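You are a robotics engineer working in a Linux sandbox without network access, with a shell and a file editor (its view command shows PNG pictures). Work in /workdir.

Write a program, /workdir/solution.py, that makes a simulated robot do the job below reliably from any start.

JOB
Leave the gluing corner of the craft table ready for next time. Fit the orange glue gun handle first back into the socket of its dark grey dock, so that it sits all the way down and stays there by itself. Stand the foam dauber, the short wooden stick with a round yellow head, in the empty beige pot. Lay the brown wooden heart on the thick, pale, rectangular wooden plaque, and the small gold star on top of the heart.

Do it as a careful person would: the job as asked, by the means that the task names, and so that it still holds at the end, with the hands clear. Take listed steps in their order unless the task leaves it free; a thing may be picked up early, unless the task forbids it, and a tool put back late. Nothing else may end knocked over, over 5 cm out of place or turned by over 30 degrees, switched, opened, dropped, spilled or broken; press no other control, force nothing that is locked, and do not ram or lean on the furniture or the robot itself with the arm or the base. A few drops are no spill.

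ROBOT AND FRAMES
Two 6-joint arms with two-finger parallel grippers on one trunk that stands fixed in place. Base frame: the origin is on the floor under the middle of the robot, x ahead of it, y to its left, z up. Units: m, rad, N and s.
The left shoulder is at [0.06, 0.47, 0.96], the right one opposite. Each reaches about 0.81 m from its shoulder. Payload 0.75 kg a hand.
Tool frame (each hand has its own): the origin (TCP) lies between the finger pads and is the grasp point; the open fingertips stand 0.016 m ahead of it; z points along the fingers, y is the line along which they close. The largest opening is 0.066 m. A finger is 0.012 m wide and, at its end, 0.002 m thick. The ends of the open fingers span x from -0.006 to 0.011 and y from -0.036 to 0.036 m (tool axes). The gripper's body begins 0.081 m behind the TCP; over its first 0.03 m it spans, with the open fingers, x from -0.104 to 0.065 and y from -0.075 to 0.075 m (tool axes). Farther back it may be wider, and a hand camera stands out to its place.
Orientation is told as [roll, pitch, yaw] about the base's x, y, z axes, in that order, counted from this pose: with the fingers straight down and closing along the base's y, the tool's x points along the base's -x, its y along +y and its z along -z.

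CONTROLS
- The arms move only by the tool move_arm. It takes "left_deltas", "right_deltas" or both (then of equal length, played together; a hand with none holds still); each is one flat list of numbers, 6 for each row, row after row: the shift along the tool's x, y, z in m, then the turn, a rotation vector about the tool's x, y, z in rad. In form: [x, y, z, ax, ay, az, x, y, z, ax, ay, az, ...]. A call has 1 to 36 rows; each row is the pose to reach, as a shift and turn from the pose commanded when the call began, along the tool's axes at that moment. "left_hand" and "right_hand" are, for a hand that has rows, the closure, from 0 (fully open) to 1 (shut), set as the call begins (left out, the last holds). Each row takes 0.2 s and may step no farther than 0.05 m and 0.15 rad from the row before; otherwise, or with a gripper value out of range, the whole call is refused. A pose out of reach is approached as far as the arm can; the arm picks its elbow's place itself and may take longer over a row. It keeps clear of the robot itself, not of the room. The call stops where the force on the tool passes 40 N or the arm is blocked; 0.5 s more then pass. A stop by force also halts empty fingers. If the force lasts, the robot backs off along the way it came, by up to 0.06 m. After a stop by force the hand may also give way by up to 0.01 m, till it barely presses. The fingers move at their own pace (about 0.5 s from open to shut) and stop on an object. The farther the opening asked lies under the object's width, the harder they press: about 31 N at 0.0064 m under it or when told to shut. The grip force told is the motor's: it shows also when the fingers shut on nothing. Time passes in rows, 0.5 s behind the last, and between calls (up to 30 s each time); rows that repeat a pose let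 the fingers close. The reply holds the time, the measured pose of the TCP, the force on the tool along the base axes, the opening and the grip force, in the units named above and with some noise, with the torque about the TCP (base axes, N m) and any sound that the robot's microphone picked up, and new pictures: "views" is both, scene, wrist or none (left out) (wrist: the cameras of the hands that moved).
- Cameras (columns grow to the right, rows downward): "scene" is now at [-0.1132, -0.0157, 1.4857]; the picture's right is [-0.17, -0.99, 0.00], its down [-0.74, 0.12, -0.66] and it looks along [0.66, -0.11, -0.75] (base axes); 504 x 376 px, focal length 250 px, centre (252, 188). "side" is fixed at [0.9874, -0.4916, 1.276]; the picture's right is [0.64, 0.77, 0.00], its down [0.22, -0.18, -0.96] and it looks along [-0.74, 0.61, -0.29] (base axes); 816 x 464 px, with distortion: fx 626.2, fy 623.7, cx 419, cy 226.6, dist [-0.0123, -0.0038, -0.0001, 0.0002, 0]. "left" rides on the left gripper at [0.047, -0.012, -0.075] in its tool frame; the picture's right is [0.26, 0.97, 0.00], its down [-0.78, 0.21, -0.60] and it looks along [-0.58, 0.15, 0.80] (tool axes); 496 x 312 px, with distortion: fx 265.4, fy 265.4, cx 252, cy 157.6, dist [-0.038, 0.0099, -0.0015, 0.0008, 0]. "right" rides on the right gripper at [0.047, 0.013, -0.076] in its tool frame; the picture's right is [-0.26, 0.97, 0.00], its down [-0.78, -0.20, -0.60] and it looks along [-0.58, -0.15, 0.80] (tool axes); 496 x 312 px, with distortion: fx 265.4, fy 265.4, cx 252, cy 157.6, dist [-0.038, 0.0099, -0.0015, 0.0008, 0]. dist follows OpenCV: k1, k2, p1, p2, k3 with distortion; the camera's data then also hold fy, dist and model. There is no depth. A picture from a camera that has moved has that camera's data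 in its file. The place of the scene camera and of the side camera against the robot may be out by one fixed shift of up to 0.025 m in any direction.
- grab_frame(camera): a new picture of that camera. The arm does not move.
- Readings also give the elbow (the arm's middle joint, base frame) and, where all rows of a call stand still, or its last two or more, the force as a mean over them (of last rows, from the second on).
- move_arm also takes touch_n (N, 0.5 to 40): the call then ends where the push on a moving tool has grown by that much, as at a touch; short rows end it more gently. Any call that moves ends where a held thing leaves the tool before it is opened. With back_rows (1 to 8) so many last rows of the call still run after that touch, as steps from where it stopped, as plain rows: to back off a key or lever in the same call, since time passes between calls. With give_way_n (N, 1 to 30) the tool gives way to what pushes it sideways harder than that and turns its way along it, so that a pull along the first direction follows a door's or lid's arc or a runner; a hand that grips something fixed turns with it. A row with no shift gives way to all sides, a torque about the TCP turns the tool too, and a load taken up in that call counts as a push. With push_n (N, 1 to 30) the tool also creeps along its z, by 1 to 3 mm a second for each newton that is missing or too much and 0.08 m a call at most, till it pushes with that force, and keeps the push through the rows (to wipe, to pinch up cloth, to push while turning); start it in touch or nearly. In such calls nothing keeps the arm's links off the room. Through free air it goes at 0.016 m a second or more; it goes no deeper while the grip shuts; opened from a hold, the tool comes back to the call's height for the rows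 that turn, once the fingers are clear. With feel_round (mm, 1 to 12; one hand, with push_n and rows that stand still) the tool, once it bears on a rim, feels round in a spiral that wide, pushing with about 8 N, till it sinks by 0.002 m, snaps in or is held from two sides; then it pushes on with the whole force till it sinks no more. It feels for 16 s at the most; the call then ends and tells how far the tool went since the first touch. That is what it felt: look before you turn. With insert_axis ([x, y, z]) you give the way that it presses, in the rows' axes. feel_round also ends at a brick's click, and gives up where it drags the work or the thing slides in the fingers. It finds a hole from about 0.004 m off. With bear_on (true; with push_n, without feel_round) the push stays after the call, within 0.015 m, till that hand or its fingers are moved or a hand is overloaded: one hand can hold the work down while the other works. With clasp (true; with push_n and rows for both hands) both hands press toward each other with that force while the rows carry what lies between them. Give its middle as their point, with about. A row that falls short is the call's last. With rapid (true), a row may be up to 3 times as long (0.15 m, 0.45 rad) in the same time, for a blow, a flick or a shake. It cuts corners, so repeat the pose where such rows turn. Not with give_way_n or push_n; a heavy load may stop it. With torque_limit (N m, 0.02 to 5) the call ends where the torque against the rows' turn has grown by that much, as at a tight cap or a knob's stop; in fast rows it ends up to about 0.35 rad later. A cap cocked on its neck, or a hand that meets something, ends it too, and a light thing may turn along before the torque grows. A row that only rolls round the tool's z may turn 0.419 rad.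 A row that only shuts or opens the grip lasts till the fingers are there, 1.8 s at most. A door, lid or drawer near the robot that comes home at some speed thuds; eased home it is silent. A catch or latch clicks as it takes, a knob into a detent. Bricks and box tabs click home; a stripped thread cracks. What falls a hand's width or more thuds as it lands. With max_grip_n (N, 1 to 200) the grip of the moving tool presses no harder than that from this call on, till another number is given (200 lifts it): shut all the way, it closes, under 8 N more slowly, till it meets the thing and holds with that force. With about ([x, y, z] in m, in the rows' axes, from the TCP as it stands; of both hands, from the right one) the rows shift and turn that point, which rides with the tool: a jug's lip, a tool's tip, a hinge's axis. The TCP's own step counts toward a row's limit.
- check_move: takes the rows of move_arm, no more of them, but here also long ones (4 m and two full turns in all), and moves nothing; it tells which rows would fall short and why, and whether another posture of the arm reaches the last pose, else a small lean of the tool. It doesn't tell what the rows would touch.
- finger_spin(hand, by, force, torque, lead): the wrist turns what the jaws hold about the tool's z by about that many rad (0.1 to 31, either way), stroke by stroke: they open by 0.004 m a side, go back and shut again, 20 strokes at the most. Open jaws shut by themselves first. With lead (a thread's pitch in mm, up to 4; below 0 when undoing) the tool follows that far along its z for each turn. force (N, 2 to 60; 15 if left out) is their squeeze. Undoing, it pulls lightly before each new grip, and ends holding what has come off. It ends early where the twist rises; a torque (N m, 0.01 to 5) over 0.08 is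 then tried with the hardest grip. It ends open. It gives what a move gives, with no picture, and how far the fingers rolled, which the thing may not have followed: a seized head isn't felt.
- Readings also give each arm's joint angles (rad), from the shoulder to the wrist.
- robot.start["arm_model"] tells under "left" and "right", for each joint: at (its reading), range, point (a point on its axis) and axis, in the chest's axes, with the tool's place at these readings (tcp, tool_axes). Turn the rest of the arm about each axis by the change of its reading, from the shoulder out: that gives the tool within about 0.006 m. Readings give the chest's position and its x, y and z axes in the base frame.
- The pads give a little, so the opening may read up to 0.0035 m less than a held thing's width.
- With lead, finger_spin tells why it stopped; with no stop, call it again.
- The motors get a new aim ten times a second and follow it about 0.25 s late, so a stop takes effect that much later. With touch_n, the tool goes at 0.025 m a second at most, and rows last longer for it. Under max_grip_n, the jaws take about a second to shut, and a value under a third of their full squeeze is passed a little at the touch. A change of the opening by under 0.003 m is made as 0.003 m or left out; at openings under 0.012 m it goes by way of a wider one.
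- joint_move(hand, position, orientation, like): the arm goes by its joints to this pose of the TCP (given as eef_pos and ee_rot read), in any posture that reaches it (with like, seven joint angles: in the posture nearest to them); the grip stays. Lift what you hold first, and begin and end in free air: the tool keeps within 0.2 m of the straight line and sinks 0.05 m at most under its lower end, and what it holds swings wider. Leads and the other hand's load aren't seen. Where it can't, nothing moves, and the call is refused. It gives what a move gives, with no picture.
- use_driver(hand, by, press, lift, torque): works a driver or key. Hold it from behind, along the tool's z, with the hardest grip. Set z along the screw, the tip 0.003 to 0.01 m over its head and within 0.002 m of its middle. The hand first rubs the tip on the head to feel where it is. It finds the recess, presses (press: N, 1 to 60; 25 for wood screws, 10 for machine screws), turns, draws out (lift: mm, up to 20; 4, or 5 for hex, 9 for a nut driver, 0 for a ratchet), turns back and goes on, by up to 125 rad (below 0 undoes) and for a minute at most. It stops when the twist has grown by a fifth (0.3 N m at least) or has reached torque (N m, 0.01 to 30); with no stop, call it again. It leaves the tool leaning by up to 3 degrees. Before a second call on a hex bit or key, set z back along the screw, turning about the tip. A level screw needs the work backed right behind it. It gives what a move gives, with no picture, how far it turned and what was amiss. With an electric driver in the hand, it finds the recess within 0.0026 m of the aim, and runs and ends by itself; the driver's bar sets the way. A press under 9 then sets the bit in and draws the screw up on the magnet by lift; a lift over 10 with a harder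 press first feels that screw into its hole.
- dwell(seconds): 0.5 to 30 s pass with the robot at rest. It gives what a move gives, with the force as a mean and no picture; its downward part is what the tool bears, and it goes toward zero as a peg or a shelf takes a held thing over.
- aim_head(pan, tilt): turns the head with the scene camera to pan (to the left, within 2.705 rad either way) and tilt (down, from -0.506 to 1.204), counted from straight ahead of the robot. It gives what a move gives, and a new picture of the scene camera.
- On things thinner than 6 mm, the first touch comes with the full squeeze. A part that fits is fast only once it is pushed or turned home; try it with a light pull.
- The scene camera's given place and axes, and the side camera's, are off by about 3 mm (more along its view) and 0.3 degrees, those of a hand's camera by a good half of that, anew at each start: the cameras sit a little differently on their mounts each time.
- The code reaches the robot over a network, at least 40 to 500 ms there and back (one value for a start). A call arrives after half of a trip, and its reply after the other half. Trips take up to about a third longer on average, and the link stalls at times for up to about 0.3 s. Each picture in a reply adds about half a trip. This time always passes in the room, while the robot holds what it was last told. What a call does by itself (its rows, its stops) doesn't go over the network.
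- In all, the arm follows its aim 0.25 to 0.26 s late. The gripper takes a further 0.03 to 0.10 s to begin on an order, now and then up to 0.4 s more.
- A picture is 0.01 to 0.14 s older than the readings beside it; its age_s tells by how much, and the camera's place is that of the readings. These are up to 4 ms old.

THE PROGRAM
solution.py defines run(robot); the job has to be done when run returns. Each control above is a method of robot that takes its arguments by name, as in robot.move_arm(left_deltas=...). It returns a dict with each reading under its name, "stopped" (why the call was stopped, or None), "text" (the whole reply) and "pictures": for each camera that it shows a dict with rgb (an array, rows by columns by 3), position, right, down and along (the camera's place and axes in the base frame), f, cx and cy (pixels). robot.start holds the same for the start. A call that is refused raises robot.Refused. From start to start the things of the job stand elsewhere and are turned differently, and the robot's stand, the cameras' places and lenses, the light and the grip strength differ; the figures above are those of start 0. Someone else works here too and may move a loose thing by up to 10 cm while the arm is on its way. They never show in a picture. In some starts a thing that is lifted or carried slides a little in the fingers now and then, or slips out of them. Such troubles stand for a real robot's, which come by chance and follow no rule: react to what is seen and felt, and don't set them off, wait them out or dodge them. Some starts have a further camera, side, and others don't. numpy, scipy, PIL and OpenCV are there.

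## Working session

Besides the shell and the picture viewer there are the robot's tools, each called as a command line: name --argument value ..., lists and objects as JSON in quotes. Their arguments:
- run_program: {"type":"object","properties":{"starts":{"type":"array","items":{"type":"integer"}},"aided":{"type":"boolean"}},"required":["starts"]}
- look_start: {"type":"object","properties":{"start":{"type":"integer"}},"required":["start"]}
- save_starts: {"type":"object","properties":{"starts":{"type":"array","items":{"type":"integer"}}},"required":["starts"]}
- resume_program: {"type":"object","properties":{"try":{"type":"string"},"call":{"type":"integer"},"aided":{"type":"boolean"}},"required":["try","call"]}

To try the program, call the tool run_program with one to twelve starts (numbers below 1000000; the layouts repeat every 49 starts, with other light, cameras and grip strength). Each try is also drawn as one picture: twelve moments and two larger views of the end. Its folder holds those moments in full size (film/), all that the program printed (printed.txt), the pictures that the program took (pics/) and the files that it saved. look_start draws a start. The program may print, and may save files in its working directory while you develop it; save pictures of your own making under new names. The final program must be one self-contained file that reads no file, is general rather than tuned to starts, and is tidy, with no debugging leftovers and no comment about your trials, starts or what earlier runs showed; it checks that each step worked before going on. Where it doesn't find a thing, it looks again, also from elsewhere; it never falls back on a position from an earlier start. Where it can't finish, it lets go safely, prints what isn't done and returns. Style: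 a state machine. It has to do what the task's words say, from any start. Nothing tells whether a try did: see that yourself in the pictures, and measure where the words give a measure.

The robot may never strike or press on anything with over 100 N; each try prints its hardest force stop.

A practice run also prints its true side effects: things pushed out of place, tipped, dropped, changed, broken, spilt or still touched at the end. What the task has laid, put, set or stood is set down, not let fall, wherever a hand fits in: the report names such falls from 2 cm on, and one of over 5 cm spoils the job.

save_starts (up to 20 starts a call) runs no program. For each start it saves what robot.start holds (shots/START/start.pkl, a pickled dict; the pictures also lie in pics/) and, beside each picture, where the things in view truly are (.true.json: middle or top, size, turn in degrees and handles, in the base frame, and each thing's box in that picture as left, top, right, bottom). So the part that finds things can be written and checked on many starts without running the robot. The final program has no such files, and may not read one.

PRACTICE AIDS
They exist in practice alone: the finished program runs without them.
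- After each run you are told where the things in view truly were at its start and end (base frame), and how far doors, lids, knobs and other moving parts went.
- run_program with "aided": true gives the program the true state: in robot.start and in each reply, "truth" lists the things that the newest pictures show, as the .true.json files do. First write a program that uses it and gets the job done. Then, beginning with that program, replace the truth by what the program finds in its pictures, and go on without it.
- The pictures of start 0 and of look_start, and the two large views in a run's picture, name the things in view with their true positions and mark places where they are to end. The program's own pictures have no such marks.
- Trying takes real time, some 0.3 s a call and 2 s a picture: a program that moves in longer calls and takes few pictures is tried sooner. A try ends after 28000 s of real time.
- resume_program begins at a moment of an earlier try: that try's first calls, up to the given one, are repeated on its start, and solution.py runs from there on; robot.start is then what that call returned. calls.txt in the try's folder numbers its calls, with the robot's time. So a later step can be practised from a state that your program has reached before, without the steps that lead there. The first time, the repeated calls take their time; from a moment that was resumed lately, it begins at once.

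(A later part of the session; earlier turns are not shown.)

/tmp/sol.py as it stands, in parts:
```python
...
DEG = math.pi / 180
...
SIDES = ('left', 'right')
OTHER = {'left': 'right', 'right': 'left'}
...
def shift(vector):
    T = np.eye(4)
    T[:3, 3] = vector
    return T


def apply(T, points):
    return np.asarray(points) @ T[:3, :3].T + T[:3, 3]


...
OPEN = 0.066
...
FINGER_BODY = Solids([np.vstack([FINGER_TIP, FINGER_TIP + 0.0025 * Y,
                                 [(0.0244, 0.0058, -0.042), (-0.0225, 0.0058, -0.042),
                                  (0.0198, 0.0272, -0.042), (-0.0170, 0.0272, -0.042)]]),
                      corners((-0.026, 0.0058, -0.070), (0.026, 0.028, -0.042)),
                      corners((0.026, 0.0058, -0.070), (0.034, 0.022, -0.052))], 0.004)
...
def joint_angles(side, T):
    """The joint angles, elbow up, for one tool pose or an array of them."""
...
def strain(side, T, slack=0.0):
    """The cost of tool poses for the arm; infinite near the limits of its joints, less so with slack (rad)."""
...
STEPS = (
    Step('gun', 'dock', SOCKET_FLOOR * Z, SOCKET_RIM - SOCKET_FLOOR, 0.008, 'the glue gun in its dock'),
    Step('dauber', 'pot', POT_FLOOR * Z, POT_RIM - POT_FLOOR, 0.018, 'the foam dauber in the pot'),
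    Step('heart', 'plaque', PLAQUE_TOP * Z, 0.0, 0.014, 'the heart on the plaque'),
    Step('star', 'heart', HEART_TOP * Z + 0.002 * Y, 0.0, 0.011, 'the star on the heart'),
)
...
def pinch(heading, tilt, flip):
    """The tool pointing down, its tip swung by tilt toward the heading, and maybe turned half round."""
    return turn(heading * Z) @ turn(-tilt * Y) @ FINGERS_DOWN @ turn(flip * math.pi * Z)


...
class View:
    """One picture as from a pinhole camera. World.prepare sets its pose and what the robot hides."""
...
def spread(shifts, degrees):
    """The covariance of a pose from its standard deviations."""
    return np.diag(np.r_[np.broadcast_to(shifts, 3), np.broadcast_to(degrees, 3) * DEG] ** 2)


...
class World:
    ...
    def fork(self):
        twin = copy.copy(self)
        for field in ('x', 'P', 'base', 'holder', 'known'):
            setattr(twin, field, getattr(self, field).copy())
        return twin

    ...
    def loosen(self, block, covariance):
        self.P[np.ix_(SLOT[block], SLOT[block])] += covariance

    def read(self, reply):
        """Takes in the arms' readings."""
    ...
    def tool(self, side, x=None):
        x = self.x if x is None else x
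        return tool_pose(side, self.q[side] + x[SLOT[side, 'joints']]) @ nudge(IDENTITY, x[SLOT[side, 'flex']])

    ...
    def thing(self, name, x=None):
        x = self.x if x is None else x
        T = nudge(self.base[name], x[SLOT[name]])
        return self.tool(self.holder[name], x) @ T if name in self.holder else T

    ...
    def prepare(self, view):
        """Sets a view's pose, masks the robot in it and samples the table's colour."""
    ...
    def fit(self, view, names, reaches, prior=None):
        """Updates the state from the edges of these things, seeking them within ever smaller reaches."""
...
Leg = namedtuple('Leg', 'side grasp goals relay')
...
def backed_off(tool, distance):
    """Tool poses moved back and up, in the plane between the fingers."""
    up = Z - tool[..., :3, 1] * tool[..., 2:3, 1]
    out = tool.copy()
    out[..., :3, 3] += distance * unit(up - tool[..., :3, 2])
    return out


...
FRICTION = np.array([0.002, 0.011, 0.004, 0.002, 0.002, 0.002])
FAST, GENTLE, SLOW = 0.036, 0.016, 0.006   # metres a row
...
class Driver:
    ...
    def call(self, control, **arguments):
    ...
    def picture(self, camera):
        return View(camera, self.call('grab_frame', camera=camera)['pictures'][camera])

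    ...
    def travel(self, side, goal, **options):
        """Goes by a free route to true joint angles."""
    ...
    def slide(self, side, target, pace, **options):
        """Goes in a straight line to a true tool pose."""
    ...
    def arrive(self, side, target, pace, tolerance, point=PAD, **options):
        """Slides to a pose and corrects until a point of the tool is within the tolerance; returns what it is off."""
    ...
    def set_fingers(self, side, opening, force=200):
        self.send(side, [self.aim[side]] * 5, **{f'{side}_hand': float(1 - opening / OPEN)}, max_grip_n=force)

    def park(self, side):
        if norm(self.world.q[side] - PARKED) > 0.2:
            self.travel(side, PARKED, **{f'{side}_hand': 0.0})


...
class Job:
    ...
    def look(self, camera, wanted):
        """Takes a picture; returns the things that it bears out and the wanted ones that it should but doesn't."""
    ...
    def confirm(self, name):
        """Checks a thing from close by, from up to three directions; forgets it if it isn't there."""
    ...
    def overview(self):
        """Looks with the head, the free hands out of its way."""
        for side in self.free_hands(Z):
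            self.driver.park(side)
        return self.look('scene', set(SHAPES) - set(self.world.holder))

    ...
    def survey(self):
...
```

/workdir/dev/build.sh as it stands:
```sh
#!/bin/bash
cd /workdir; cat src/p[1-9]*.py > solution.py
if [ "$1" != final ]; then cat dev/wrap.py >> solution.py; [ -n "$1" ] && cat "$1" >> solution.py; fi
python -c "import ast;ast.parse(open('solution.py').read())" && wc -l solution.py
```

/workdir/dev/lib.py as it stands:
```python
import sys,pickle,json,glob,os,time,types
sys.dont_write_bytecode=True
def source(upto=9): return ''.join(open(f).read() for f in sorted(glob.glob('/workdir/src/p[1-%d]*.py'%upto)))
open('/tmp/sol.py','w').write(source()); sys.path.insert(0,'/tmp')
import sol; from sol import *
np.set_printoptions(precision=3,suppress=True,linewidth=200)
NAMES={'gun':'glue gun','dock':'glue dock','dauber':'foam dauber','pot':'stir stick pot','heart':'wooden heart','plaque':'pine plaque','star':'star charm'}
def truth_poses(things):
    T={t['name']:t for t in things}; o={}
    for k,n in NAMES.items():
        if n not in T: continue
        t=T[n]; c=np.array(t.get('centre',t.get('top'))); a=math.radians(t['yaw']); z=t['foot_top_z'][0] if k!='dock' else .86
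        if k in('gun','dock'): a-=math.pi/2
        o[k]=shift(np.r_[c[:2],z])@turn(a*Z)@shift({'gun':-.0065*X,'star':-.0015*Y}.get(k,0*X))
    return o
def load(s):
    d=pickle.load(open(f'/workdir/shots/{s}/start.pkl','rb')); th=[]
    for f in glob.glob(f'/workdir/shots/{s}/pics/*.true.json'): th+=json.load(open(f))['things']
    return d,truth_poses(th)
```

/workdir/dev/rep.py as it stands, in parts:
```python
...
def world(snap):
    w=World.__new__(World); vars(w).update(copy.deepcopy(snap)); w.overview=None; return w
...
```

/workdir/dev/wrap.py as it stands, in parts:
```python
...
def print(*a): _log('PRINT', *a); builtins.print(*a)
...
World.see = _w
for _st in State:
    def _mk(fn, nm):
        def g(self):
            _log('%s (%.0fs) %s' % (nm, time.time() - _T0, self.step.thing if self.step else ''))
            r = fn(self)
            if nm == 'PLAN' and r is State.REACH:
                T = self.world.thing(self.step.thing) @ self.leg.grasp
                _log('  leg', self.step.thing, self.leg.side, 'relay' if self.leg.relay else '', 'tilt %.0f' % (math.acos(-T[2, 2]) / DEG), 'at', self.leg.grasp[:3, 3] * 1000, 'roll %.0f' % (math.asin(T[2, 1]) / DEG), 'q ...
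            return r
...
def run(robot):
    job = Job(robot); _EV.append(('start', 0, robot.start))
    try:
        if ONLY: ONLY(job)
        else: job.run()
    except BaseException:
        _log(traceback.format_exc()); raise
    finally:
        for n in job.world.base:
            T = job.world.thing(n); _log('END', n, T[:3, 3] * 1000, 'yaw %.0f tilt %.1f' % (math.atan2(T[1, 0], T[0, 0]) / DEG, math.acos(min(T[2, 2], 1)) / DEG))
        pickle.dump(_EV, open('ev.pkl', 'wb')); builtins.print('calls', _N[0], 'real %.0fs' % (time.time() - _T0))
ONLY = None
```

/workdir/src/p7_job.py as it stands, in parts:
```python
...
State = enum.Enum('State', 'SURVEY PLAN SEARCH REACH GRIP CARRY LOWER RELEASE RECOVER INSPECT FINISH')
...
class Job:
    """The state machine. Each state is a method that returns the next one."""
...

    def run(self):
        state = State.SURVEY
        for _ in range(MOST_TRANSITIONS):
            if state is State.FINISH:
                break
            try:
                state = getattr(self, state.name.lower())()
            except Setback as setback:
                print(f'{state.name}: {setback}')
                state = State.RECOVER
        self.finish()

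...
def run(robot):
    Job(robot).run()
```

View /tmp/v.png

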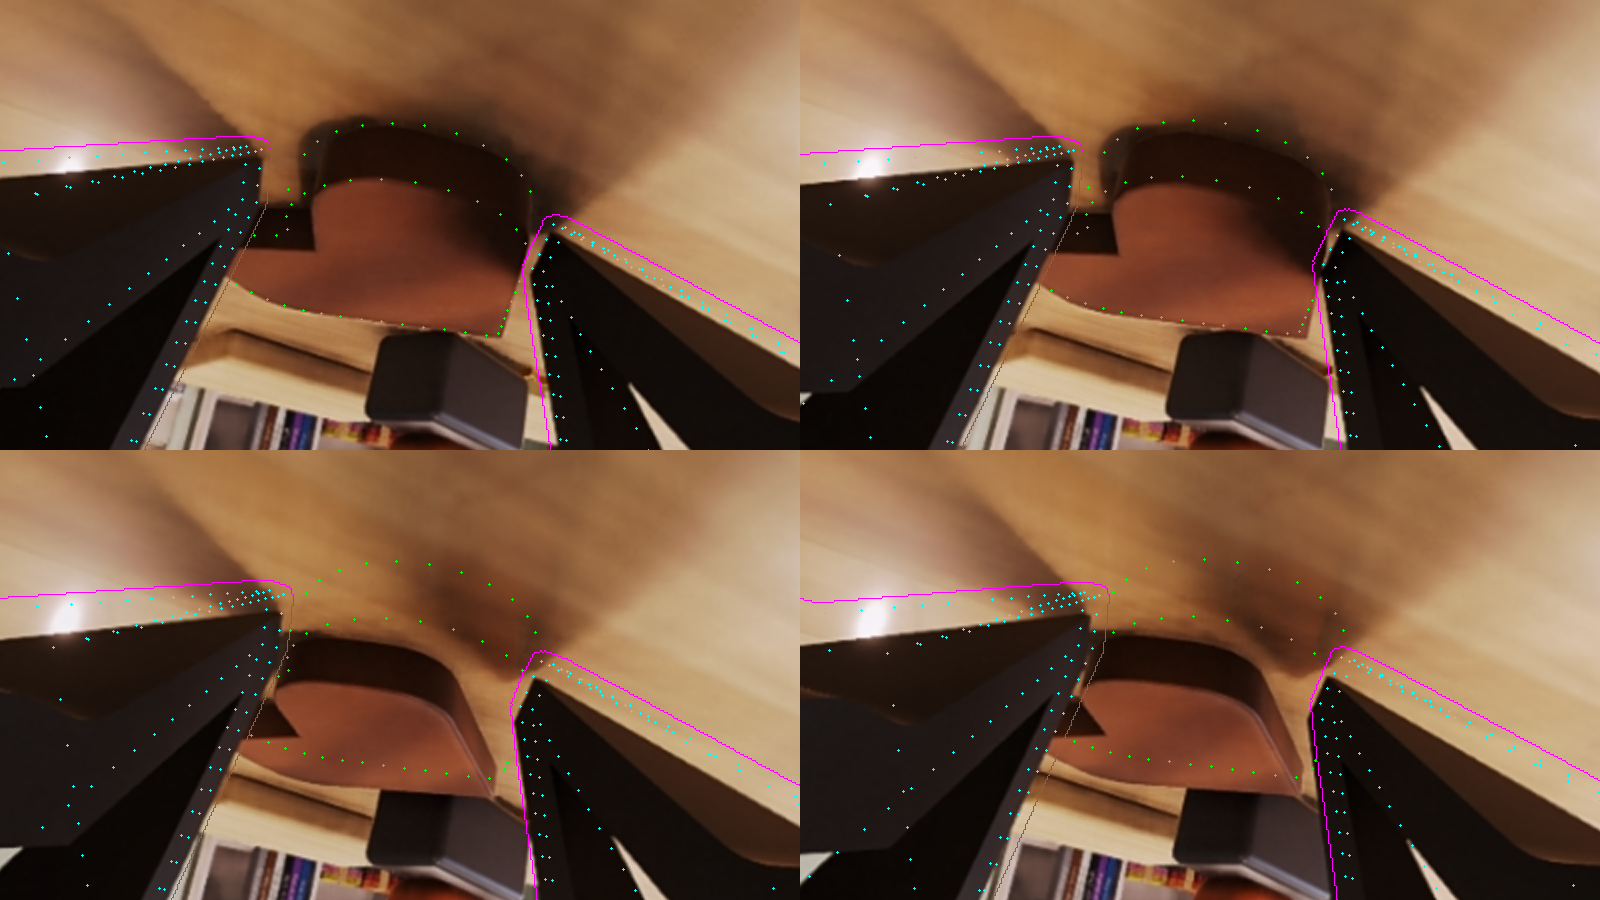

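```bash
cd /workdir; tail -3 runs/007_start0/calls.txt; python - <<'E'
p='dev/wrap.py'; s=open(p).read()
s=s.replace("""            r = fn(self)
""","""            _EV.append(('state', _N[0], nm, _snap(self)))
            r = fn(self)
""")
s=s.replace("for _st in State:","""def _snap(job):
    return pickle.dumps(({a: b for a, b in vars(job.world).items() if a != 'overview'}, {a: b for a, b in vars(job.driver).items() if a not in ('robot', 'world')},
            {a: (tuple(b) if a == 'leg' and b else STEPS.index(b) if a == 'step' and b else b) for a, b in vars(job).items() if a not in ('world', 'driver')}))
def _events(name):
    import glob
    return pickle.load(open(glob.glob('/workdir/runs/%s*/ev.pkl' % name)[0], 'rb'))
def _restore(robot, name, n):
    ev = _events(name); job = Job(type('R', (), {'start': ev[0][2]})); job.driver.robot = robot; state = None
    st = [e for e in ev if e[0] == 'state' and e[1] == n]
    if st:
        w, d, j = pickle.loads(st[0][3]); state = State[st[0][2]]; vars(job.world).update(w); vars(job.driver).update(d); vars(job).update(j)
        job.leg = job.leg and Leg(*job.leg); job.step = None if job.step is None else STEPS[job.step]
    else:
        vars(job.world).update([e for e in ev if e[0] == 'see' and e[1] <= n][-1][6]); job.world.read(robot.start)
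        for e in ev:
            if e[0] == 'follow' and e[1] <= n: job.driver.aim[e[2]], job.driver.heading[e[2]] = e[6], e[7]; job.driver.sag[e[2]] = e[5] - e[6] + e[7] * FRICTION
    v = [View('scene', e[2]['scene']) for e in ev if e[0] == 'pic' and 'scene' in e[2] and e[1] <= n]
    if v: job.world.overview = v[0]; job.world.prepare(v[0])
    _EV.append(ev[0]); _EV.extend(e for e in ev if e[0] == 'pic' and 'scene' in e[2] and e[1] <= n); _N[0] = n
    return job, state
def truth(word):
    r = [e for e in _EV if e[0] == 'call'][-1][4]
    return [(t['centre'], t['yaw'], t.get('tilt')) for t in r.get('truth', []) if word in t['name'] and 'centre' in t][:1]
for _st in State:""")
s=s.replace("""    job = Job(robot); _EV.append(('start', 0, robot.start))
""","""    state = None
    if RESUME: job, state = _restore(robot, *RESUME)
    else: job = Job(robot); _EV.append(('start', 0, robot.start))
""")
s=s.replace("else: job.run()","else: job.run(*[state] * bool(state))")
s=s.replace("ONLY = None","ONLY = RESUME = None")
open(p,'w').write(s)
p='src/p7_job.py'; s=open(p).read()
s=s.replace("""    def run(self):
        state = State.SURVEY
""","""    def run(self, state=State.SURVEY):
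""")
open(p,'w').write(s)
E
cat > dev/x_heart.py <<'E'
RESUME=('006',152)
def ONLY(job):
    w,d=job.world,job.driver; H=w.thing('heart'); R=w.tool('left').copy()
    d.set_fingers('left',0.0)
    front=np.array([-0.0017,0,0.016]); 
    def at(p):
        T=R.copy(); T[:3,3]=0; return shift(apply(H,p)-apply(T,front))@T
    d.arrive('left',at([0.002,0.045,0.03]),GENTLE,.002); d.arrive('left',at([0.002,0.045,0.008]),SLOW,.001)
    for y in (40,38,36,34,32,30,28,26):
        d.slide('left',at([0.002,y/1000,0.008]),SLOW)
        v=d.picture('left'); k=w.fork(); k.loosen('heart',spread((.003,.003,0),(0,0,3))); k.prepare(v); k.fit(v,['heart'],(10,8,6,4,3,2))
        builtins.print(y,apply(inv(H)@w.tool('left'),front)*1000,'heart moved',(inv(H)@k.thing('heart'))[:3,3]*1000,truth('heart'))
E
dev/build.sh dev/x_heart.py
```

```text
160 396.9 s move_arm
161 398.7 s move_arm
162 400.6 s move_arm
1855 solution.py
```

resume_program --try "006_start0" --call 152 --aided true

```text
start 0: the program ran to its end; ended at 414 s after 23 calls; force stops 0; side effects: wood heart is still touched; picture: runs/008_start0/film.png
truly, at the start (base frame, m): glue gun middle [0.57, -0.103, 0.928], turned -180.0 degrees; glue dock top [0.62, 0.05, 0.876], turned -90.0 degrees; foam dauber middle [0.33, 0.082, 0.91], turned 23.0 degrees; stir stick pot middle [0.412, 0.111, 0.9], turned 36.0 degrees; wooden heart middle [0.395, -0.044, 0.865], turned 73.0 degrees; pine plaque middle [0.413, -0.203, 0.867], turned 166.0 degrees; star charm middle [0.478, -0.115, 0.862], turned -43.0 degrees; gold foil seal middle [0.36, 0.22, 0.874], turned -180.0 degrees; gold foil seal middle [0.42, 0.22, 0.874], turned -180.0 degrees; foil seal rack middle [0.42, 0.22, 0.867], turned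 -180.0 degrees; glue gun trigger middle [0.57, -0.077, 0.938], turned to -0.0 degrees (shut 0.0, open 15.0); gold foil seal middle [0.48, 0.22, 0.874], turned -180.0 degrees; glue gun dock power switch middle [0.56, 0.091, 0.879], slid to 0.0 (shut 0.0, open 0.012); glue gun dock middle [0.58, 0.05, 0.881], turned -90.0 degrees; seal embosser lever middle [0.39, 0.465, 0.993], turned to -0.0 degrees (shut 0.0, open 55.0); greeting card middle [0.637, 0.185, 0.874], turned -180.0 degrees
truly, at the end (base frame, m): glue gun middle [0.433, -0.099, 0.93], turned -113.0 degrees; glue dock top [0.62, 0.05, 0.876], turned -90.0 degrees; foam dauber middle [0.367, 0.155, 0.914], turned 22.0 degrees; stir stick pot middle [0.366, 0.155, 0.9], turned 35.0 degrees; wooden heart middle [0.407, -0.048, 0.865], turned 73.0 degrees; pine plaque middle [0.413, -0.203, 0.867], turned 166.0 degrees; star charm middle [0.481, -0.115, 0.862], turned -43.0 degrees; glue gun trigger middle [0.408, -0.089, 0.937], turned to -0.0 degrees (shut 0.0, open 15.0); glue gun dock power switch middle [0.56, 0.091, 0.879], slid to 0.0 (shut 0.0, open 0.012); glue gun dock middle [0.58, 0.05, 0.881], turned -90.0 degrees; gold foil seal middle [0.36, 0.22, 0.874], turned -180.0 degrees; gold foil seal middle [0.42, 0.22, 0.874], turned -180.0 degrees; foil seal rack middle [0.42, 0.22, 0.867], turned -180.0 degrees; gold foil seal middle [0.48, 0.22, 0.874], turned -180.0 degrees; polishing cloth middle [0.253, 0.104, 0.673], its own corners [[0.245, 0.213, 0.575], [0.232, 0.008, 0.585], [0.268, 0.004, 0.577], [0.265, 0.208, 0.592]], 15% lying open; greeting card middle [0.637, 0.185, 0.874], turned -180.0 degrees
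truly, parts that move: glue gun trigger turns from 0 (shut) to 15 (open) degrees: -0 at the start, -0 to -0 on the way, -0 at the end; glue gun dock power switch slides from 0 (shut) to 12 (open) mm: 0 at the start, 0 to 0 on the way, 0 at the end; seal embosser lever turns from 0 (shut) to 55 (open) degrees: -0 at the start, -0 to -0 on the way, -0 at the end; roller embosser crank turns from 0 (shut) to 360 (open) degrees: 0 at the start, 0 to 0 on the way, 0 at the end
40 [ 1.9 40.8  7. ] heart moved [-0.8 -0.5 -0. ] [([0.395, -0.044, 0.865], 73.0, 0)]
38 [ 2.5 37.2  8.2] heart moved [-0.1  0.2  0. ] [([0.396, -0.045, 0.865], 73.0, 0)]
36 [ 2.5 36.6  7.8] heart moved [-0.6 -1.3 -0. ] [([0.396, -0.045, 0.865], 73.0, 0)]
34 [ 1.2 35.3  8.3] heart moved [ 0.1 -1.   0. ] [([0.397, -0.045, 0.865], 73.0, 0)]
32 [ 1.7 31.   7.9] heart moved [-0.  -4.1  0. ] [([0.401, -0.047, 0.865], 73.0, 0)]
30 [ 2.1 29.8  8.1] heart moved [-0.1 -1.5 -0. ] [([0.402, -0.047, 0.865], 73.0, 0)]
28 [ 2.5 28.9  7.3] heart moved [ 0.1 -0.8  0. ] [([0.403, -0.047, 0.865], 73.0, 0)]
26 [ 2.4 25.4  8.3] heart moved [ 1.  -0.1  0. ] [([0.407, -0.048, 0.865], 73.0, 0)]
calls 175 real 515s
```

```bash
cd /workdir; python - <<'E'
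import sys; sys.path.insert(0,'/workdir/dev')
from lib import *
import collections
rows=collections.defaultdict(list)
for s in range(40):
    d,W=load(s)
    if 'dock' not in W: continue
    I=inv(W['dock'])
    for k,T in W.items(): rows[k].append(apply(I,T[:3,3])[:2]*1000)
    if s<14: print(s,{k:(W[k][:2,3]*1000).round().astype(int).tolist() for k in ('heart','plaque','star','gun') if k in W})
for k,v in rows.items(): v=np.array(v); print(k,len(v),v.min(0).round(),v.max(0).round())
th=[]
for s in (0,3,5,9):
    d,W=load(s); I=inv(W['dock']); seen={}
    for f in glob.glob(f'/workdir/shots/{s}/pics/*.true.json'):
        for t in json.load(open(f))['things']:
            c=np.array(t.get('centre',t.get('top'))); l=apply(I,c)*1000
            if t['name'] not in NAMES.values() and abs(l[0])<450 and abs(l[1])<450: seen[t['name']+str(l[:2].round(-1).astype(int).tolist())]=1
            if s==0 and 'star' in t['name']: print(t)
    print(s,list(seen))
E
```

```text
0 {'heart': [395, -44], 'plaque': [413, -203], 'star': [477, -116], 'gun': [570, -110]}
1 {'heart': [357, -5], 'plaque': [373, -137], 'star': [625, -122], 'gun': [570, -60]}
2 {'heart': [398, 21], 'plaque': [452, -122], 'star': [513, -27], 'gun': [570, -60]}
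3 {'heart': [399, -49], 'plaque': [304, -160], 'star': [426, -235], 'gun': [502, -234]}
4 {'heart': [359, 53], 'plaque': [369, -91], 'star': [506, 19], 'gun': [570, -10]}
5 {'heart': [405, -10], 'plaque': [423, -132], 'star': [509, -109], 'gun': [570, -60]}
6 {'heart': [370, -7], 'plaque': [421, -147], 'star': [512, -141], 'gun': [570, -60]}
7 {'heart': [347, 27], 'plaque': [385, -114], 'star': [473, -126], 'gun': [570, -60]}
8 {'heart': [404, -29], 'plaque': [362, -173], 'star': [471, -154], 'gun': [570, -110]}
9 {'heart': [354, -13], 'plaque': [395, -153], 'star': [515, -144], 'gun': [570, -60]}
10 {'heart': [425, 77], 'plaque': [374, -139], 'star': [468, -107], 'gun': [570, -60]}
11 {'heart': [500, -60], 'plaque': [380, -145], 'star': [584, -183], 'gun': [570, -60]}
12 {'heart': [431, -39], 'plaque': [308, -140], 'star': [415, -215], 'gun': [502, -234]}
13 {'heart': [414, 6], 'plaque': [325, -137], 'star': [434, -193], 'gun': [502, -234]}
gun 40 [ 50. 159.] [ 50. 160.]
dock 40 [ 0. -0.] [0. 0.]
dauber 40 [149. -84.] [303. 102.]
pot 40 [184. -91.] [291. -24.]
heart 40 [120.  23.] [294. 201.]
plaque 40 [146. 178.] [277. 260.]
star 40 [-14. 127.] [181. 285.]
{'name': 'star charm', 'centre': [0.478, -0.115, 0.862], 'size': [0.029, 0.03, 0.004], 'yaw': -43.0, 'tilt': 0, 'foot_top_z': [0.86, 0.864], 'box': [376, 391, 408, 411]}
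{'name': 'star charm', 'centre': [0.478, -0.115, 0.862], 'size': [0.029, 0.03, 0.004], 'yaw': -43.0, 'tilt': 0, 'foot_top_z': [0.86, 0.864], 'box': [246, 172, 257, 179]}
{'name': 'star charm', 'centre': [0.478, -0.115, 0.862], 'size': [0.029, 0.03, 0.004], 'yaw': -43.0, 'tilt': 0, 'foot_top_z': [0.86, 0.864], 'box': [314, 120, 339, 143]}
{'name': 'star charm', 'centre': [0.478, -0.115, 0.862], 'size': [0.029, 0.03, 0.004], 'yaw': -43.0, 'tilt': 0, 'foot_top_z': [0.86, 0.864]}
0 ['gold foil seal[260, -170]', 'gold foil seal[200, -170]', 'foil seal rack[200, -170]', 'glue gun trigger[50, 130]', 'gold foil seal[140, -170]', 'glue gun dock power switch[60, -40]', 'glue gun dock[40, 0]', 'seal embosser lever[230, -420]', 'greeting card[-20, -130]']
3 ['glue gun trigger[50, 130]', 'gold foil seal[260, -170]', 'gold foil seal[200, -170]', 'foil seal rack[200, -170]']
5 ['gold foil seal[260, -170]', 'gold foil seal[200, -170]', 'foil seal rack[200, -170]', 'gold foil seal[140, -170]', 'glue gun dock power switch[60, -40]', 'glue gun trigger[50, 130]', 'glue gun dock[40, 0]', 'seal embosser lever[230, -420]', 'seal embosser[230, -370]']
9 ['gold foil seal[260, -170]', 'gold foil seal[200, -170]', 'foil seal rack[200, -170]', 'gold foil seal[140, -170]', 'glue gun trigger[50, 130]', 'glue gun dock power switch[60, -40]', 'glue gun dock[40, 0]', 'seal embosser lever[230, -420]']
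```

```bash
cd /workdir; cat > dev/x_heart.py <<'E'
def wedge(sign,width,tilt,flip,skew=0,z=0.001):
    a=22.5*DEG; b=np.array([-sign*math.cos(a),-math.sin(a),0]); c=np.array([sign*.0702,.0351,0])+b*width/2/math.tan(a)
    tool=pinch(math.atan2(b[1],b[0])+sign*skew*DEG,tilt*DEG,flip); P=FINGER_BODY.frames[0]; P=P[P[:,1]<.006]*[1,0,1]
    P=np.vstack([np.linspace(p,q,40) for p,q in (((0.0083,0,.016),(-.0017,0,.016)),((0.0083,0,.016),(.0244,0,-.042)),((-.0017,0,.016),(-.0225,0,-.042)))]); P=apply(tool,P); low=P[:,2].min()
    front=(P[P[:,2]-low+z<.0095]@b).max()
    return shift(c-front*b+(z-low)*Z)@tool,b
def trial(job,width,tilt,force,skew=0,z=.001):
    w,d=job.world,job.driver; H=w.thing('heart')
    cost,side,g,b=min(((strain(s,H@g)+strain(s,backed_off(H@g,.07))+.3*f+(0 if s==job.side else .5),s,g,b) for s in SIDES for sg in (1,-1) for f in (0,1) for g,b in [wedge(sg,width,tilt,f,skew,z)]),key=lambda o:o[0])
    if not np.isfinite(cost): builtins.print('unreachable',width,tilt); return
    job.side=side; d.park(OTHER[side]); d.travel(side,joint_angles(side,backed_off(H@g,.07)),**{side+'_hand':0.})
    job.look(side,{'heart'}); d.arrive(side,backed_off(w.thing('heart')@g,.025),GENTLE,.002); job.look(side,{'heart'}); H=w.thing('heart')
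    d.arrive(side,backed_off(H@g,.006),SLOW,.002); e=d.arrive(side,H@g,SLOW,.0012); job.look(side,{'heart'}); t0=truth('heart')
    d.set_fingers(side,0.,force); r=d.call('dwell',seconds=1); t1=truth('heart'); w1=w.opening[side]; f1=r[side+'_finger_force']; d.picture(side)
    T=w.tool(side); msg=''
    if w1>.04:
        d.slide(side,shift(.025*Z)@T,SLOW); t2=truth('heart'); w2=w.opening[side]; d.picture(side); d.call('dwell',seconds=15); msg=(t2,round(w2*1000,1),'after 15s',truth('heart'),round(w.opening[side]*1000,1)); d.picture(side); d.arrive(side,T,SLOW,.002)
    builtins.print((width,tilt,force,skew),side,'flip' if (inv(g)[:3,:3]@b)[0]>0 else '','err',e*1000,t0,'shut',round(w1*1000,1),f1,t1,msg)
    d.set_fingers(side,OPEN); d.slide(side,backed_off(w.tool(side),.09),GENTLE); w.loosen('heart',spread((.003,.003,0),(0,0,4))); job.look(side,{'heart'}); job.confirmed.discard('heart')
    if not job.confirm('heart'): job.overview(); job.confirm('heart')
def ONLY(job):
    job.side=None; job.survey()
    for a in ((.058,15,8),(.058,15,30),(.058,0,15),(.058,-20,15),(.058,35,15)): trial(job,*a)
E
dev/build.sh dev/x_heart.py
```

```text
1866 solution.py
```

run_program --starts '[1,7]' --aided true

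```text
start 1: the program crashed; ended at 47 s after 15 calls; force stops 0; side effects: none; picture: runs/009_start1/film.png
truly, at the start (base frame, m): glue gun middle [0.57, -0.053, 0.928], turned -180.0 degrees; glue dock top [0.62, 0.1, 0.876], turned -90.0 degrees; foam dauber middle [0.418, 0.08, 0.91], turned 73.0 degrees; stir stick pot middle [0.43, 0.19, 0.9], turned 114.0 degrees; wooden heart middle [0.357, -0.005, 0.865], turned 161.0 degrees; pine plaque middle [0.373, -0.137, 0.867], turned 178.0 degrees; star charm middle [0.626, -0.121, 0.862], turned -43.0 degrees; gold foil seal middle [0.36, 0.27, 0.874], turned -180.0 degrees; gold foil seal middle [0.42, 0.27, 0.874], turned -180.0 degrees; foil seal rack middle [0.42, 0.27, 0.867], turned -180.0 degrees; gold foil seal middle [0.48, 0.27, 0.874], turned -180.0 degrees; glue gun dock power switch middle [0.56, 0.141, 0.879], slid to 0.0 (shut 0.0, open 0.012); glue gun trigger middle [0.57, -0.027, 0.938], turned to -0.0 degrees (shut 0.0, open 15.0); glue gun dock middle [0.58, 0.1, 0.881], turned -90.0 degrees; seal embosser lever middle [0.39, 0.515, 0.993], turned to -0.0 degrees (shut 0.0, open 55.0)
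truly, at the end (base frame, m): glue gun middle [0.57, -0.053, 0.928], turned -180.0 degrees; glue dock top [0.62, 0.1, 0.876], turned -90.0 degrees; foam dauber middle [0.418, 0.08, 0.91], turned 73.0 degrees; stir stick pot middle [0.43, 0.19, 0.9], turned 114.0 degrees; wooden heart middle [0.443, 0.03, 0.865], turned 161.0 degrees; pine plaque middle [0.373, -0.137, 0.867], turned 178.0 degrees; star charm middle [0.626, -0.121, 0.862], turned -43.0 degrees; glue gun trigger middle [0.57, -0.027, 0.938], turned to -0.0 degrees (shut 0.0, open 15.0); glue gun dock middle [0.58, 0.1, 0.881], turned -90.0 degrees; glue gun dock power switch middle [0.56, 0.141, 0.879], slid to 0.0 (shut 0.0, open 0.012); seal embosser lever middle [0.39, 0.515, 0.993], turned to -0.0 degrees (shut 0.0, open 55.0); gold foil seal middle [0.42, 0.27, 0.874], turned -180.0 degrees; gold foil seal middle [0.36, 0.27, 0.874], turned -180.0 degrees; foil seal rack middle [0.42, 0.27, 0.867], turned -180.0 degrees; gold foil seal middle [0.48, 0.27, 0.874], turned -180.0 degrees; polishing cloth middle [0.253, 0.154, 0.673], its own corners [[0.245, 0.263, 0.575], [0.232, 0.058, 0.585], [0.268, 0.054, 0.577], [0.265, 0.258, 0.592]], 15% lying open
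truly, parts that move: glue gun dock power switch slides from 0 (shut) to 12 (open) mm: 0 at the start, 0 to 0 on the way, 0 at the end; glue gun trigger turns from 0 (shut) to 15 (open) degrees: -0 at the start, -0 to -0 on the way, -0 at the end; seal embosser lever turns from 0 (shut) to 55 (open) degrees: -0 at the start, -0 to -0 on the way, -0 at the end
calls 15 real 58s
Traceback (most recent call last):
  File "solution.py", line 1835, in run
    if ONLY: ONLY(job)
             ~~~~^^^^^
  File "solution.py", line 1866, in ONLY
    for a in ((.058,15,8),(.058,15,30),(.058,0,15),(.058,-20,15),(.058,35,15)): trial(job,*a)
                                                                                ~~~~~^^^^^^^^
  File "solution.py", line 1856, in trial
    d.arrive(side,backed_off(H@g,.006),SLOW,.002); e=d.arrive(side,H@g,SLOW,.0012); job.look(side,{'heart'}); t0=truth('heart')
    ~~~~~~~~^^^^^^^^^^^^^^^^^^^^^^^^^^^^^^^^^^^^^
  File "solution.py", line 1391, in arrive
    self.slide(side, target, pace, **options)
    ~~~~~~~~~~^^^^^^^^^^^^^^^^^^^^^^^^^^^^^^^
  File "solution.py", line 1385, in slide
    raise Setback(f'the {side} arm would be overstretched')
<run_path>.Setback: the right arm would be overstretched

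start 7: the program crashed; ended at 134 s after 65 calls; force stops 1, the hardest at 40 N; side effects: none; picture: runs/009_start7/film.png
truly, at the start (base frame, m): glue gun middle [0.57, -0.054, 0.928], turned 180.0 degrees; glue dock top [0.62, 0.1, 0.876], turned -90.0 degrees; foam dauber middle [0.385, 0.104, 0.91], turned -28.0 degrees; stir stick pot middle [0.384, 0.183, 0.9], turned 57.0 degrees; wooden heart middle [0.347, 0.027, 0.865], turned 172.0 degrees; pine plaque middle [0.385, -0.114, 0.867], turned -35.0 degrees; star charm middle [0.474, -0.126, 0.862], turned -106.0 degrees; gold foil seal middle [0.36, 0.27, 0.874], turned 180.0 degrees; gold foil seal middle [0.42, 0.27, 0.874], turned 180.0 degrees; foil seal rack middle [0.42, 0.27, 0.867], turned 180.0 degrees; gold foil seal middle [0.48, 0.27, 0.874], turned 180.0 degrees; glue gun trigger middle [0.57, -0.028, 0.938], turned to -0.0 degrees (shut 0.0, open 15.0); glue gun dock power switch middle [0.56, 0.141, 0.879], slid to 0.0 (shut 0.0, open 0.012); glue gun dock middle [0.58, 0.1, 0.881], turned -90.0 degrees; seal embosser lever middle [0.39, 0.515, 0.993], turned to -0.0 degrees (shut 0.0, open 55.0); seal embosser middle [0.39, 0.47, 0.888], turned 0.0 degrees
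truly, at the end (base frame, m): glue gun middle [0.57, -0.054, 0.928], turned 180.0 degrees; glue dock top [0.62, 0.1, 0.876], turned -90.0 degrees; foam dauber middle [0.385, 0.103, 0.91], turned -27.0 degrees; stir stick pot middle [0.384, 0.183, 0.9], turned 57.0 degrees; wooden heart middle [0.388, 0.039, 0.865], turned 170.0 degrees; pine plaque middle [0.385, -0.114, 0.867], turned -35.0 degrees; star charm middle [0.474, -0.126, 0.862], turned -106.0 degrees; glue gun trigger middle [0.57, -0.028, 0.938], turned to -0.0 degrees (shut 0.0, open 15.0); glue gun dock power switch middle [0.56, 0.141, 0.879], slid to 0.0 (shut 0.0, open 0.012); glue gun dock middle [0.58, 0.1, 0.881], turned -90.0 degrees; gold foil seal middle [0.36, 0.27, 0.874], turned 180.0 degrees; gold foil seal middle [0.42, 0.27, 0.874], turned 180.0 degrees; foil seal rack middle [0.42, 0.27, 0.867], turned 180.0 degrees; gold foil seal middle [0.48, 0.27, 0.874], turned 180.0 degrees; polishing cloth middle [0.253, 0.153, 0.673], its own corners [[0.245, 0.263, 0.575], [0.232, 0.058, 0.585], [0.268, 0.054, 0.577], [0.265, 0.258, 0.592]], 15% lying open; greeting card middle [0.637, 0.235, 0.874], turned 180.0 degrees
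truly, parts that move: glue gun trigger turns from 0 (shut) to 15 (open) degrees: -0 at the start, -0 to -0 on the way, -0 at the end; glue gun dock power switch slides from 0 (shut) to 12 (open) mm: 0 at the start, 0 to 0 on the way, 0 at the end; seal embosser lever turns from 0 (shut) to 55 (open) degrees: -0 at the start, -0 to -0 on the way, -0 at the end
(0.058, 15, 8, 0) left  err [-0.2  0.2 -0. ] [([0.347, 0.027, 0.865], 172.0, 0)] shut 55.6 8.4 [([0.347, 0.028, 0.865], 172.0, 0)] ([([0.346, 0.03, 0.877], 172.0, 1)], 55.6, 'after 15s', [([0.348, 0.028, 0.884], 172.0, 0)], 55.6)
(0.058, 15, 30, 0) left  err [ 0.4 -0.   1. ] [([0.347, 0.026, 0.865], 172.0, 0)] shut 0.0 25.8 [([0.388, 0.039, 0.865], 170.0, 0)] 
calls 65 real 171s
Traceback (most recent call last):
  File "solution.py", line 1835, in run
    if ONLY: ONLY(job)
             ~~~~^^^^^
  File "solution.py", line 1866, in ONLY
    for a in ((.058,15,8),(.058,15,30),(.058,0,15),(.058,-20,15),(.058,35,15)): trial(job,*a)
                                                                                ~~~~~^^^^^^^^
  File "solution.py", line 1856, in trial
    d.arrive(side,backed_off(H@g,.006),SLOW,.002); e=d.arrive(side,H@g,SLOW,.0012); job.look(side,{'heart'}); t0=truth('heart')
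                                                     ~~~~~~~~^^^^^^^^^^^^^^^^^^^^^
  File "solution.py", line 1391, in arrive
    self.slide(side, target, pace, **options)
    ~~~~~~~~~~^^^^^^^^^^^^^^^^^^^^^^^^^^^^^^^
  File "solution.py", line 1386, in slide
    self.follow(side, self.world.readings_for(side, poses), pace, **options)
    ~~~~~~~~~~~^^^^^^^^^^^^^^^^^^^^^^^^^^^^^^^^^^^^^^^^^^^^^^^^^^^^^^^^^^^^^
  File "solution.py", line 1769, in _f
    try: _follow(self, side, path, pace, **o)
         ~~~~~~~^^^^^^^^^^^^^^^^^^^^^^^^^^^^^
  File "solution.py", line 1364, in follow
    self.send(side, chunk, **options)
    ~~~~~~~~~^^^^^^^^^^^^^^^^^^^^^^^^
  File "solution.py", line 1344, in send
    raise Setback(f'the {side} arm was stopped: {trouble}')
<run_path>.Setback: the left arm was stopped: stopped in row 5 (left hand): the force on the tool passed its limit at 40 N (the readings are from after the stop); the commanded pose is now the measured one
```

```bash
cd /workdir; sed -n '12,200p' runs/009_start7/log.txt | grep -v "^  File\|^    [a-z~^]\|^     *[~^]" | cut -c1-190 | tail -62
```

```text
   13 SEE left 0.3s |doc 99 75 55 d0.2,0.2 |gun? 10 67 99 d0.5,0.1 |HEA 90 64 75 d1.0,0.5 |dau 81 78 76 d0.3,0.7 |pla? 89 26 99 d0.5,0.1 |sta? 99 19 83 d0.6,0.1
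   14 t47 l to [326.   19.9 905.3] err [-3.1 -1.8  2.2] 0.5deg F [ 1 -4  7] w 66.0
   15 t48 l to [329.8  23.3 899.3] err [ 0.7  1.5 -3.8] 0.7deg F [-9 17 -2] w 66.0
   16 t50 l to [329.4  22.7 899.6] err [ 0.3  0.8 -3.4] 0.7deg F [ 3 -6 -4] w 66.0
   17 t52 l to [329.3  21.6 900.1] err [ 0.2 -0.2 -3. ] 0.5deg F [ 10 -21   0] w 66.0
   18 SEE left 0.2s |doc 99 74 54 d0.6,0.1 |HEA 99 68 84 d0.6,0.5 |dau 41 95 54 d0.7,0.9 |pla? 81 17 99 d0.7,0.0 |sta 99 42 69 d1.8,2.9
   19 t54 l to [332.6  20.8 893.6] err [ 0.6 -2.   9.4] 1.0deg F [ 2 -5  5] w 66.0
   20 t56 l to [331.6  22.5 884.9] err [-0.3 -0.2  0.7] 0.5deg F [ 0 -3  6] w 66.0
   21 t58 l to [332.5  23.1 878.2] err [-0.2  0.1 -0. ] 0.2deg F [-12  19   2] w 65.8
   22 SEE left 0.1s |doc 64 64 46 d0.1,0.0 |HEA 99 68 95 d0.1,0.2 |dau? 31 94 32 d0.1,0.0 |pla 18 37 59 d0.2,0.1 |sta? 27 27 59 d0.2,0.1
   23 fingers left -> 55.6 force 7.2
   26 t65 l to [332.5  24.7 890.1] err [ -0.3   1.8 -13.3] 1.2deg F [-1  0 -8] w 55.6
   30 t83 l to [334.   23.7 884.7] err [1.3 0.7 6.4] 0.4deg F [ 5 -9  2] w 55.4
   31 t85 l to [331.9  22.6 882.6] err [-0.8 -0.4  4.3] 0.7deg F [-6 12  0] w 55.4
   32 t86 l to [332.3  21.8 879.6] err [-0.4 -1.2  1.3] 0.4deg F [-9 19 -1] w 55.4
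   33 fingers left -> 65.5 force 0.1
   34 t91 l to [321.6  18.9 958.1] err [  0.4   0.6 -10.9] 1.2deg F [ 1 -1 -9] w 65.5
   35 SEE left 0.2s |doc 99 79 83 d0.0,0.0 |gun? 11 71 99 d0.2,0.0 |HEA 72 63 93 d1.3,1.4 |dau 82 82 94 d0.2,0.1 |pla 89 41 82 d0.4,0.2 |sta? 99 25 67 d0.1,0.1
   36 t93 l to [256.7  -0.9 977.1] err [-0.6 -0.9  2.2] 0.3deg F [  9 -22   4] w 65.5
   37 SEE left 0.3s |doc 99 77 82 d0.3,0.0 |gun 58 89 99 d0.4,0.0 |HEA 99 62 89 d0.5,0.1 |dau 99 83 99 d0.2,0.0 |pla 89 40 70 d0.6,0.1 |sta? 65 31 27 d0.5,0.0
   38 t95 l to [321.7  19.2 957.5] err [-2.  -0.4  9.8] 0.8deg F [-4  8  1] w 65.5
   39 SEE left 0.3s |doc 99 77 62 d0.5,0.1 |gun 20 68 99 d0.3,0.1 |HEA 72 60 80 d0.3,0.0 |dau 54 88 82 d0.4,0.1 |pla 90 39 99 d0.5,0.1 |sta? 99 21 68 d0.5,0.0
   40 t98 l to [330.5  21.3 904.1] err [ 1.1 -0.1  1.1] 0.5deg F [ 0 -4  6] w 65.5
   41 SEE left 0.3s |doc 99 73 79 d0.1,0.0 |HEA 95 71 98 d0.1,0.2 |dau 36 97 51 d0.0,0.2 |pla? 84 30 71 d0.0,0.0 |sta 99 45 58 d0.4,0.5
   42 t100 l to [333.6  22.6 883.9] err [ 1.9  0.7 -0.4] 0.2deg F [ 0 -3  6] w 65.5
   43 t102 l to [331.6  22.8 882.2] err [-0.2  0.9 -2.1] 0.6deg F [-9 20 -1] w 65.5
   44 t103 l to [331.6  21.3 882.4] err [-0.2 -0.6 -1.9] 0.3deg F [  6 -13   0] w 65.5
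   45 t105 l to [331.   21.3 878.8] err [-1.5 -0.8  0.6] 0.4deg F [  5 -12   5] w 66.0
   46 t107 l to [332.9  22.  879.3] err [0.4 0.  1. ] 0.4deg F [-2  3  4] w 65.5
   47 SEE left 0.2s |doc 66 66 46 d0.1,0.0 |HEA 99 76 94 d0.1,0.2 |dau? 30 91 17 d0.0,0.0 |pla? 24 25 59 d0.0,0.0 |sta 39 42 59 d0.2,0.3
   48 fingers left -> 0.0 force 26.4
   51 fingers left -> 66.0 force 0.0
   52 t116 l to [321.5  21.6 957.9] err [ -0.1   2.2 -10.3] 1.3deg F [ 1  0 -8] w 66.0
   53 SEE left 0.8s |doc 99 79 60 d0.1,0.0 |gun? 11 69 99 d0.1,0.0 |HEA 99 72 81 d43.6,3.5 |dau 84 80 78 d0.1,0.1 |pla 90 39 99 d0.3,0.1 |sta? 99 24 78 d0.1,0.0
   54 t119 l to [297.9  11.  975.8] err [ 0.1 -1.3  0.4] 0.3deg F [  9 -17   1] w 66.0
   55 SEE left 0.2s |doc 99 77 61 d0.2,0.0 |gun 51 86 99 d0.1,0.1 |HEA 99 61 79 d0.1,0.1 |dau 51 86 67 d0.1,0.4 |pla 90 40 99 d0.4,0.1 |sta? 99 29 83 d0.2,0.0
   56 t121 l to [376.2  34.4 957.3] err [ 0.7 -1.1 10.4] 1.3deg F [-16  22  -7] w 66.0
   57 SEE left 0.2s |doc 79 79 57 d0.1,0.1 |HEA 93 75 83 d0.4,0.1 |pot? 14 53 99 d0.1,0.0 |dau 33 92 99 d0.1,1.2 |pla? 54 33 98 d0.1,0.0 |sta? 99 20 89 d0.1,0.0
   58 t123 l to [376.9  35.6 903.9] err [ 1.  -0.1  2.1] 0.2deg F [ 3 -2  6] w 66.0
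   59 t125 l to [376.5  36.6 901.9] err [0.6 0.9 0. ] 0.3deg F [ 5 -5  6] w 66.0
   60 SEE left 0.2s |doc 39 89 81 d0.1,0.1 |HEA 99 77 99 d0.1,0.0
   61 t127 l to [376.   35.  888.3] err [ 0.  -0.5  5.4] 0.9deg F [ 13 -17  18] w 66.0
   62 t129 l to [375.6  34.5 888.7] err [-0.4 -1.1  5.9] 0.8deg F [-4  3 15] w 66.0
   63 t130 l to [375.6  34.3 888.3] err [-0.3 -1.3  5.5] 0.4deg F [-14  16  14] w 66.0
   64 t132 l to [375.8  34.6 888. ] err [-0.1 -1.   5.2] 0.5deg F [-8  6 21] w 66.0
  STOPPED stopped in row 5 (left hand): the force on the tool passed its limit at 40 N (the readings are from after the stop); the commanded pose is now the measured one
   65 t133 l to [377.5  34.3 888.7] err [ 1.5 -1.3 11.9] 1.2deg F [-10  14  -3] w 66.0
Traceback (most recent call last):
<run_path>.Setback: the left arm was stopped: stopped in row 5 (left hand): the force on the tool passed its limit at 40 N (the readings are from after the stop); the commanded pose is now t

END dock [618.5 105.6 859.8] yaw -180 tilt 0.1
END gun [571.  -55.  860.4] yaw 90 tilt 0.1
END heart [387.3  43.4 859.9] yaw 168 tilt 0.1
END pot [382.6 187.2 860. ] yaw 1 tilt 0.0
END dauber [383.5 108.9 860.2] yaw -1 tilt 0.1
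END plaque [643.6 237.1 859.9] yaw 92 tilt 0.1
END star [578.3 224.3 873.9] yaw 6 tilt 0.0
```

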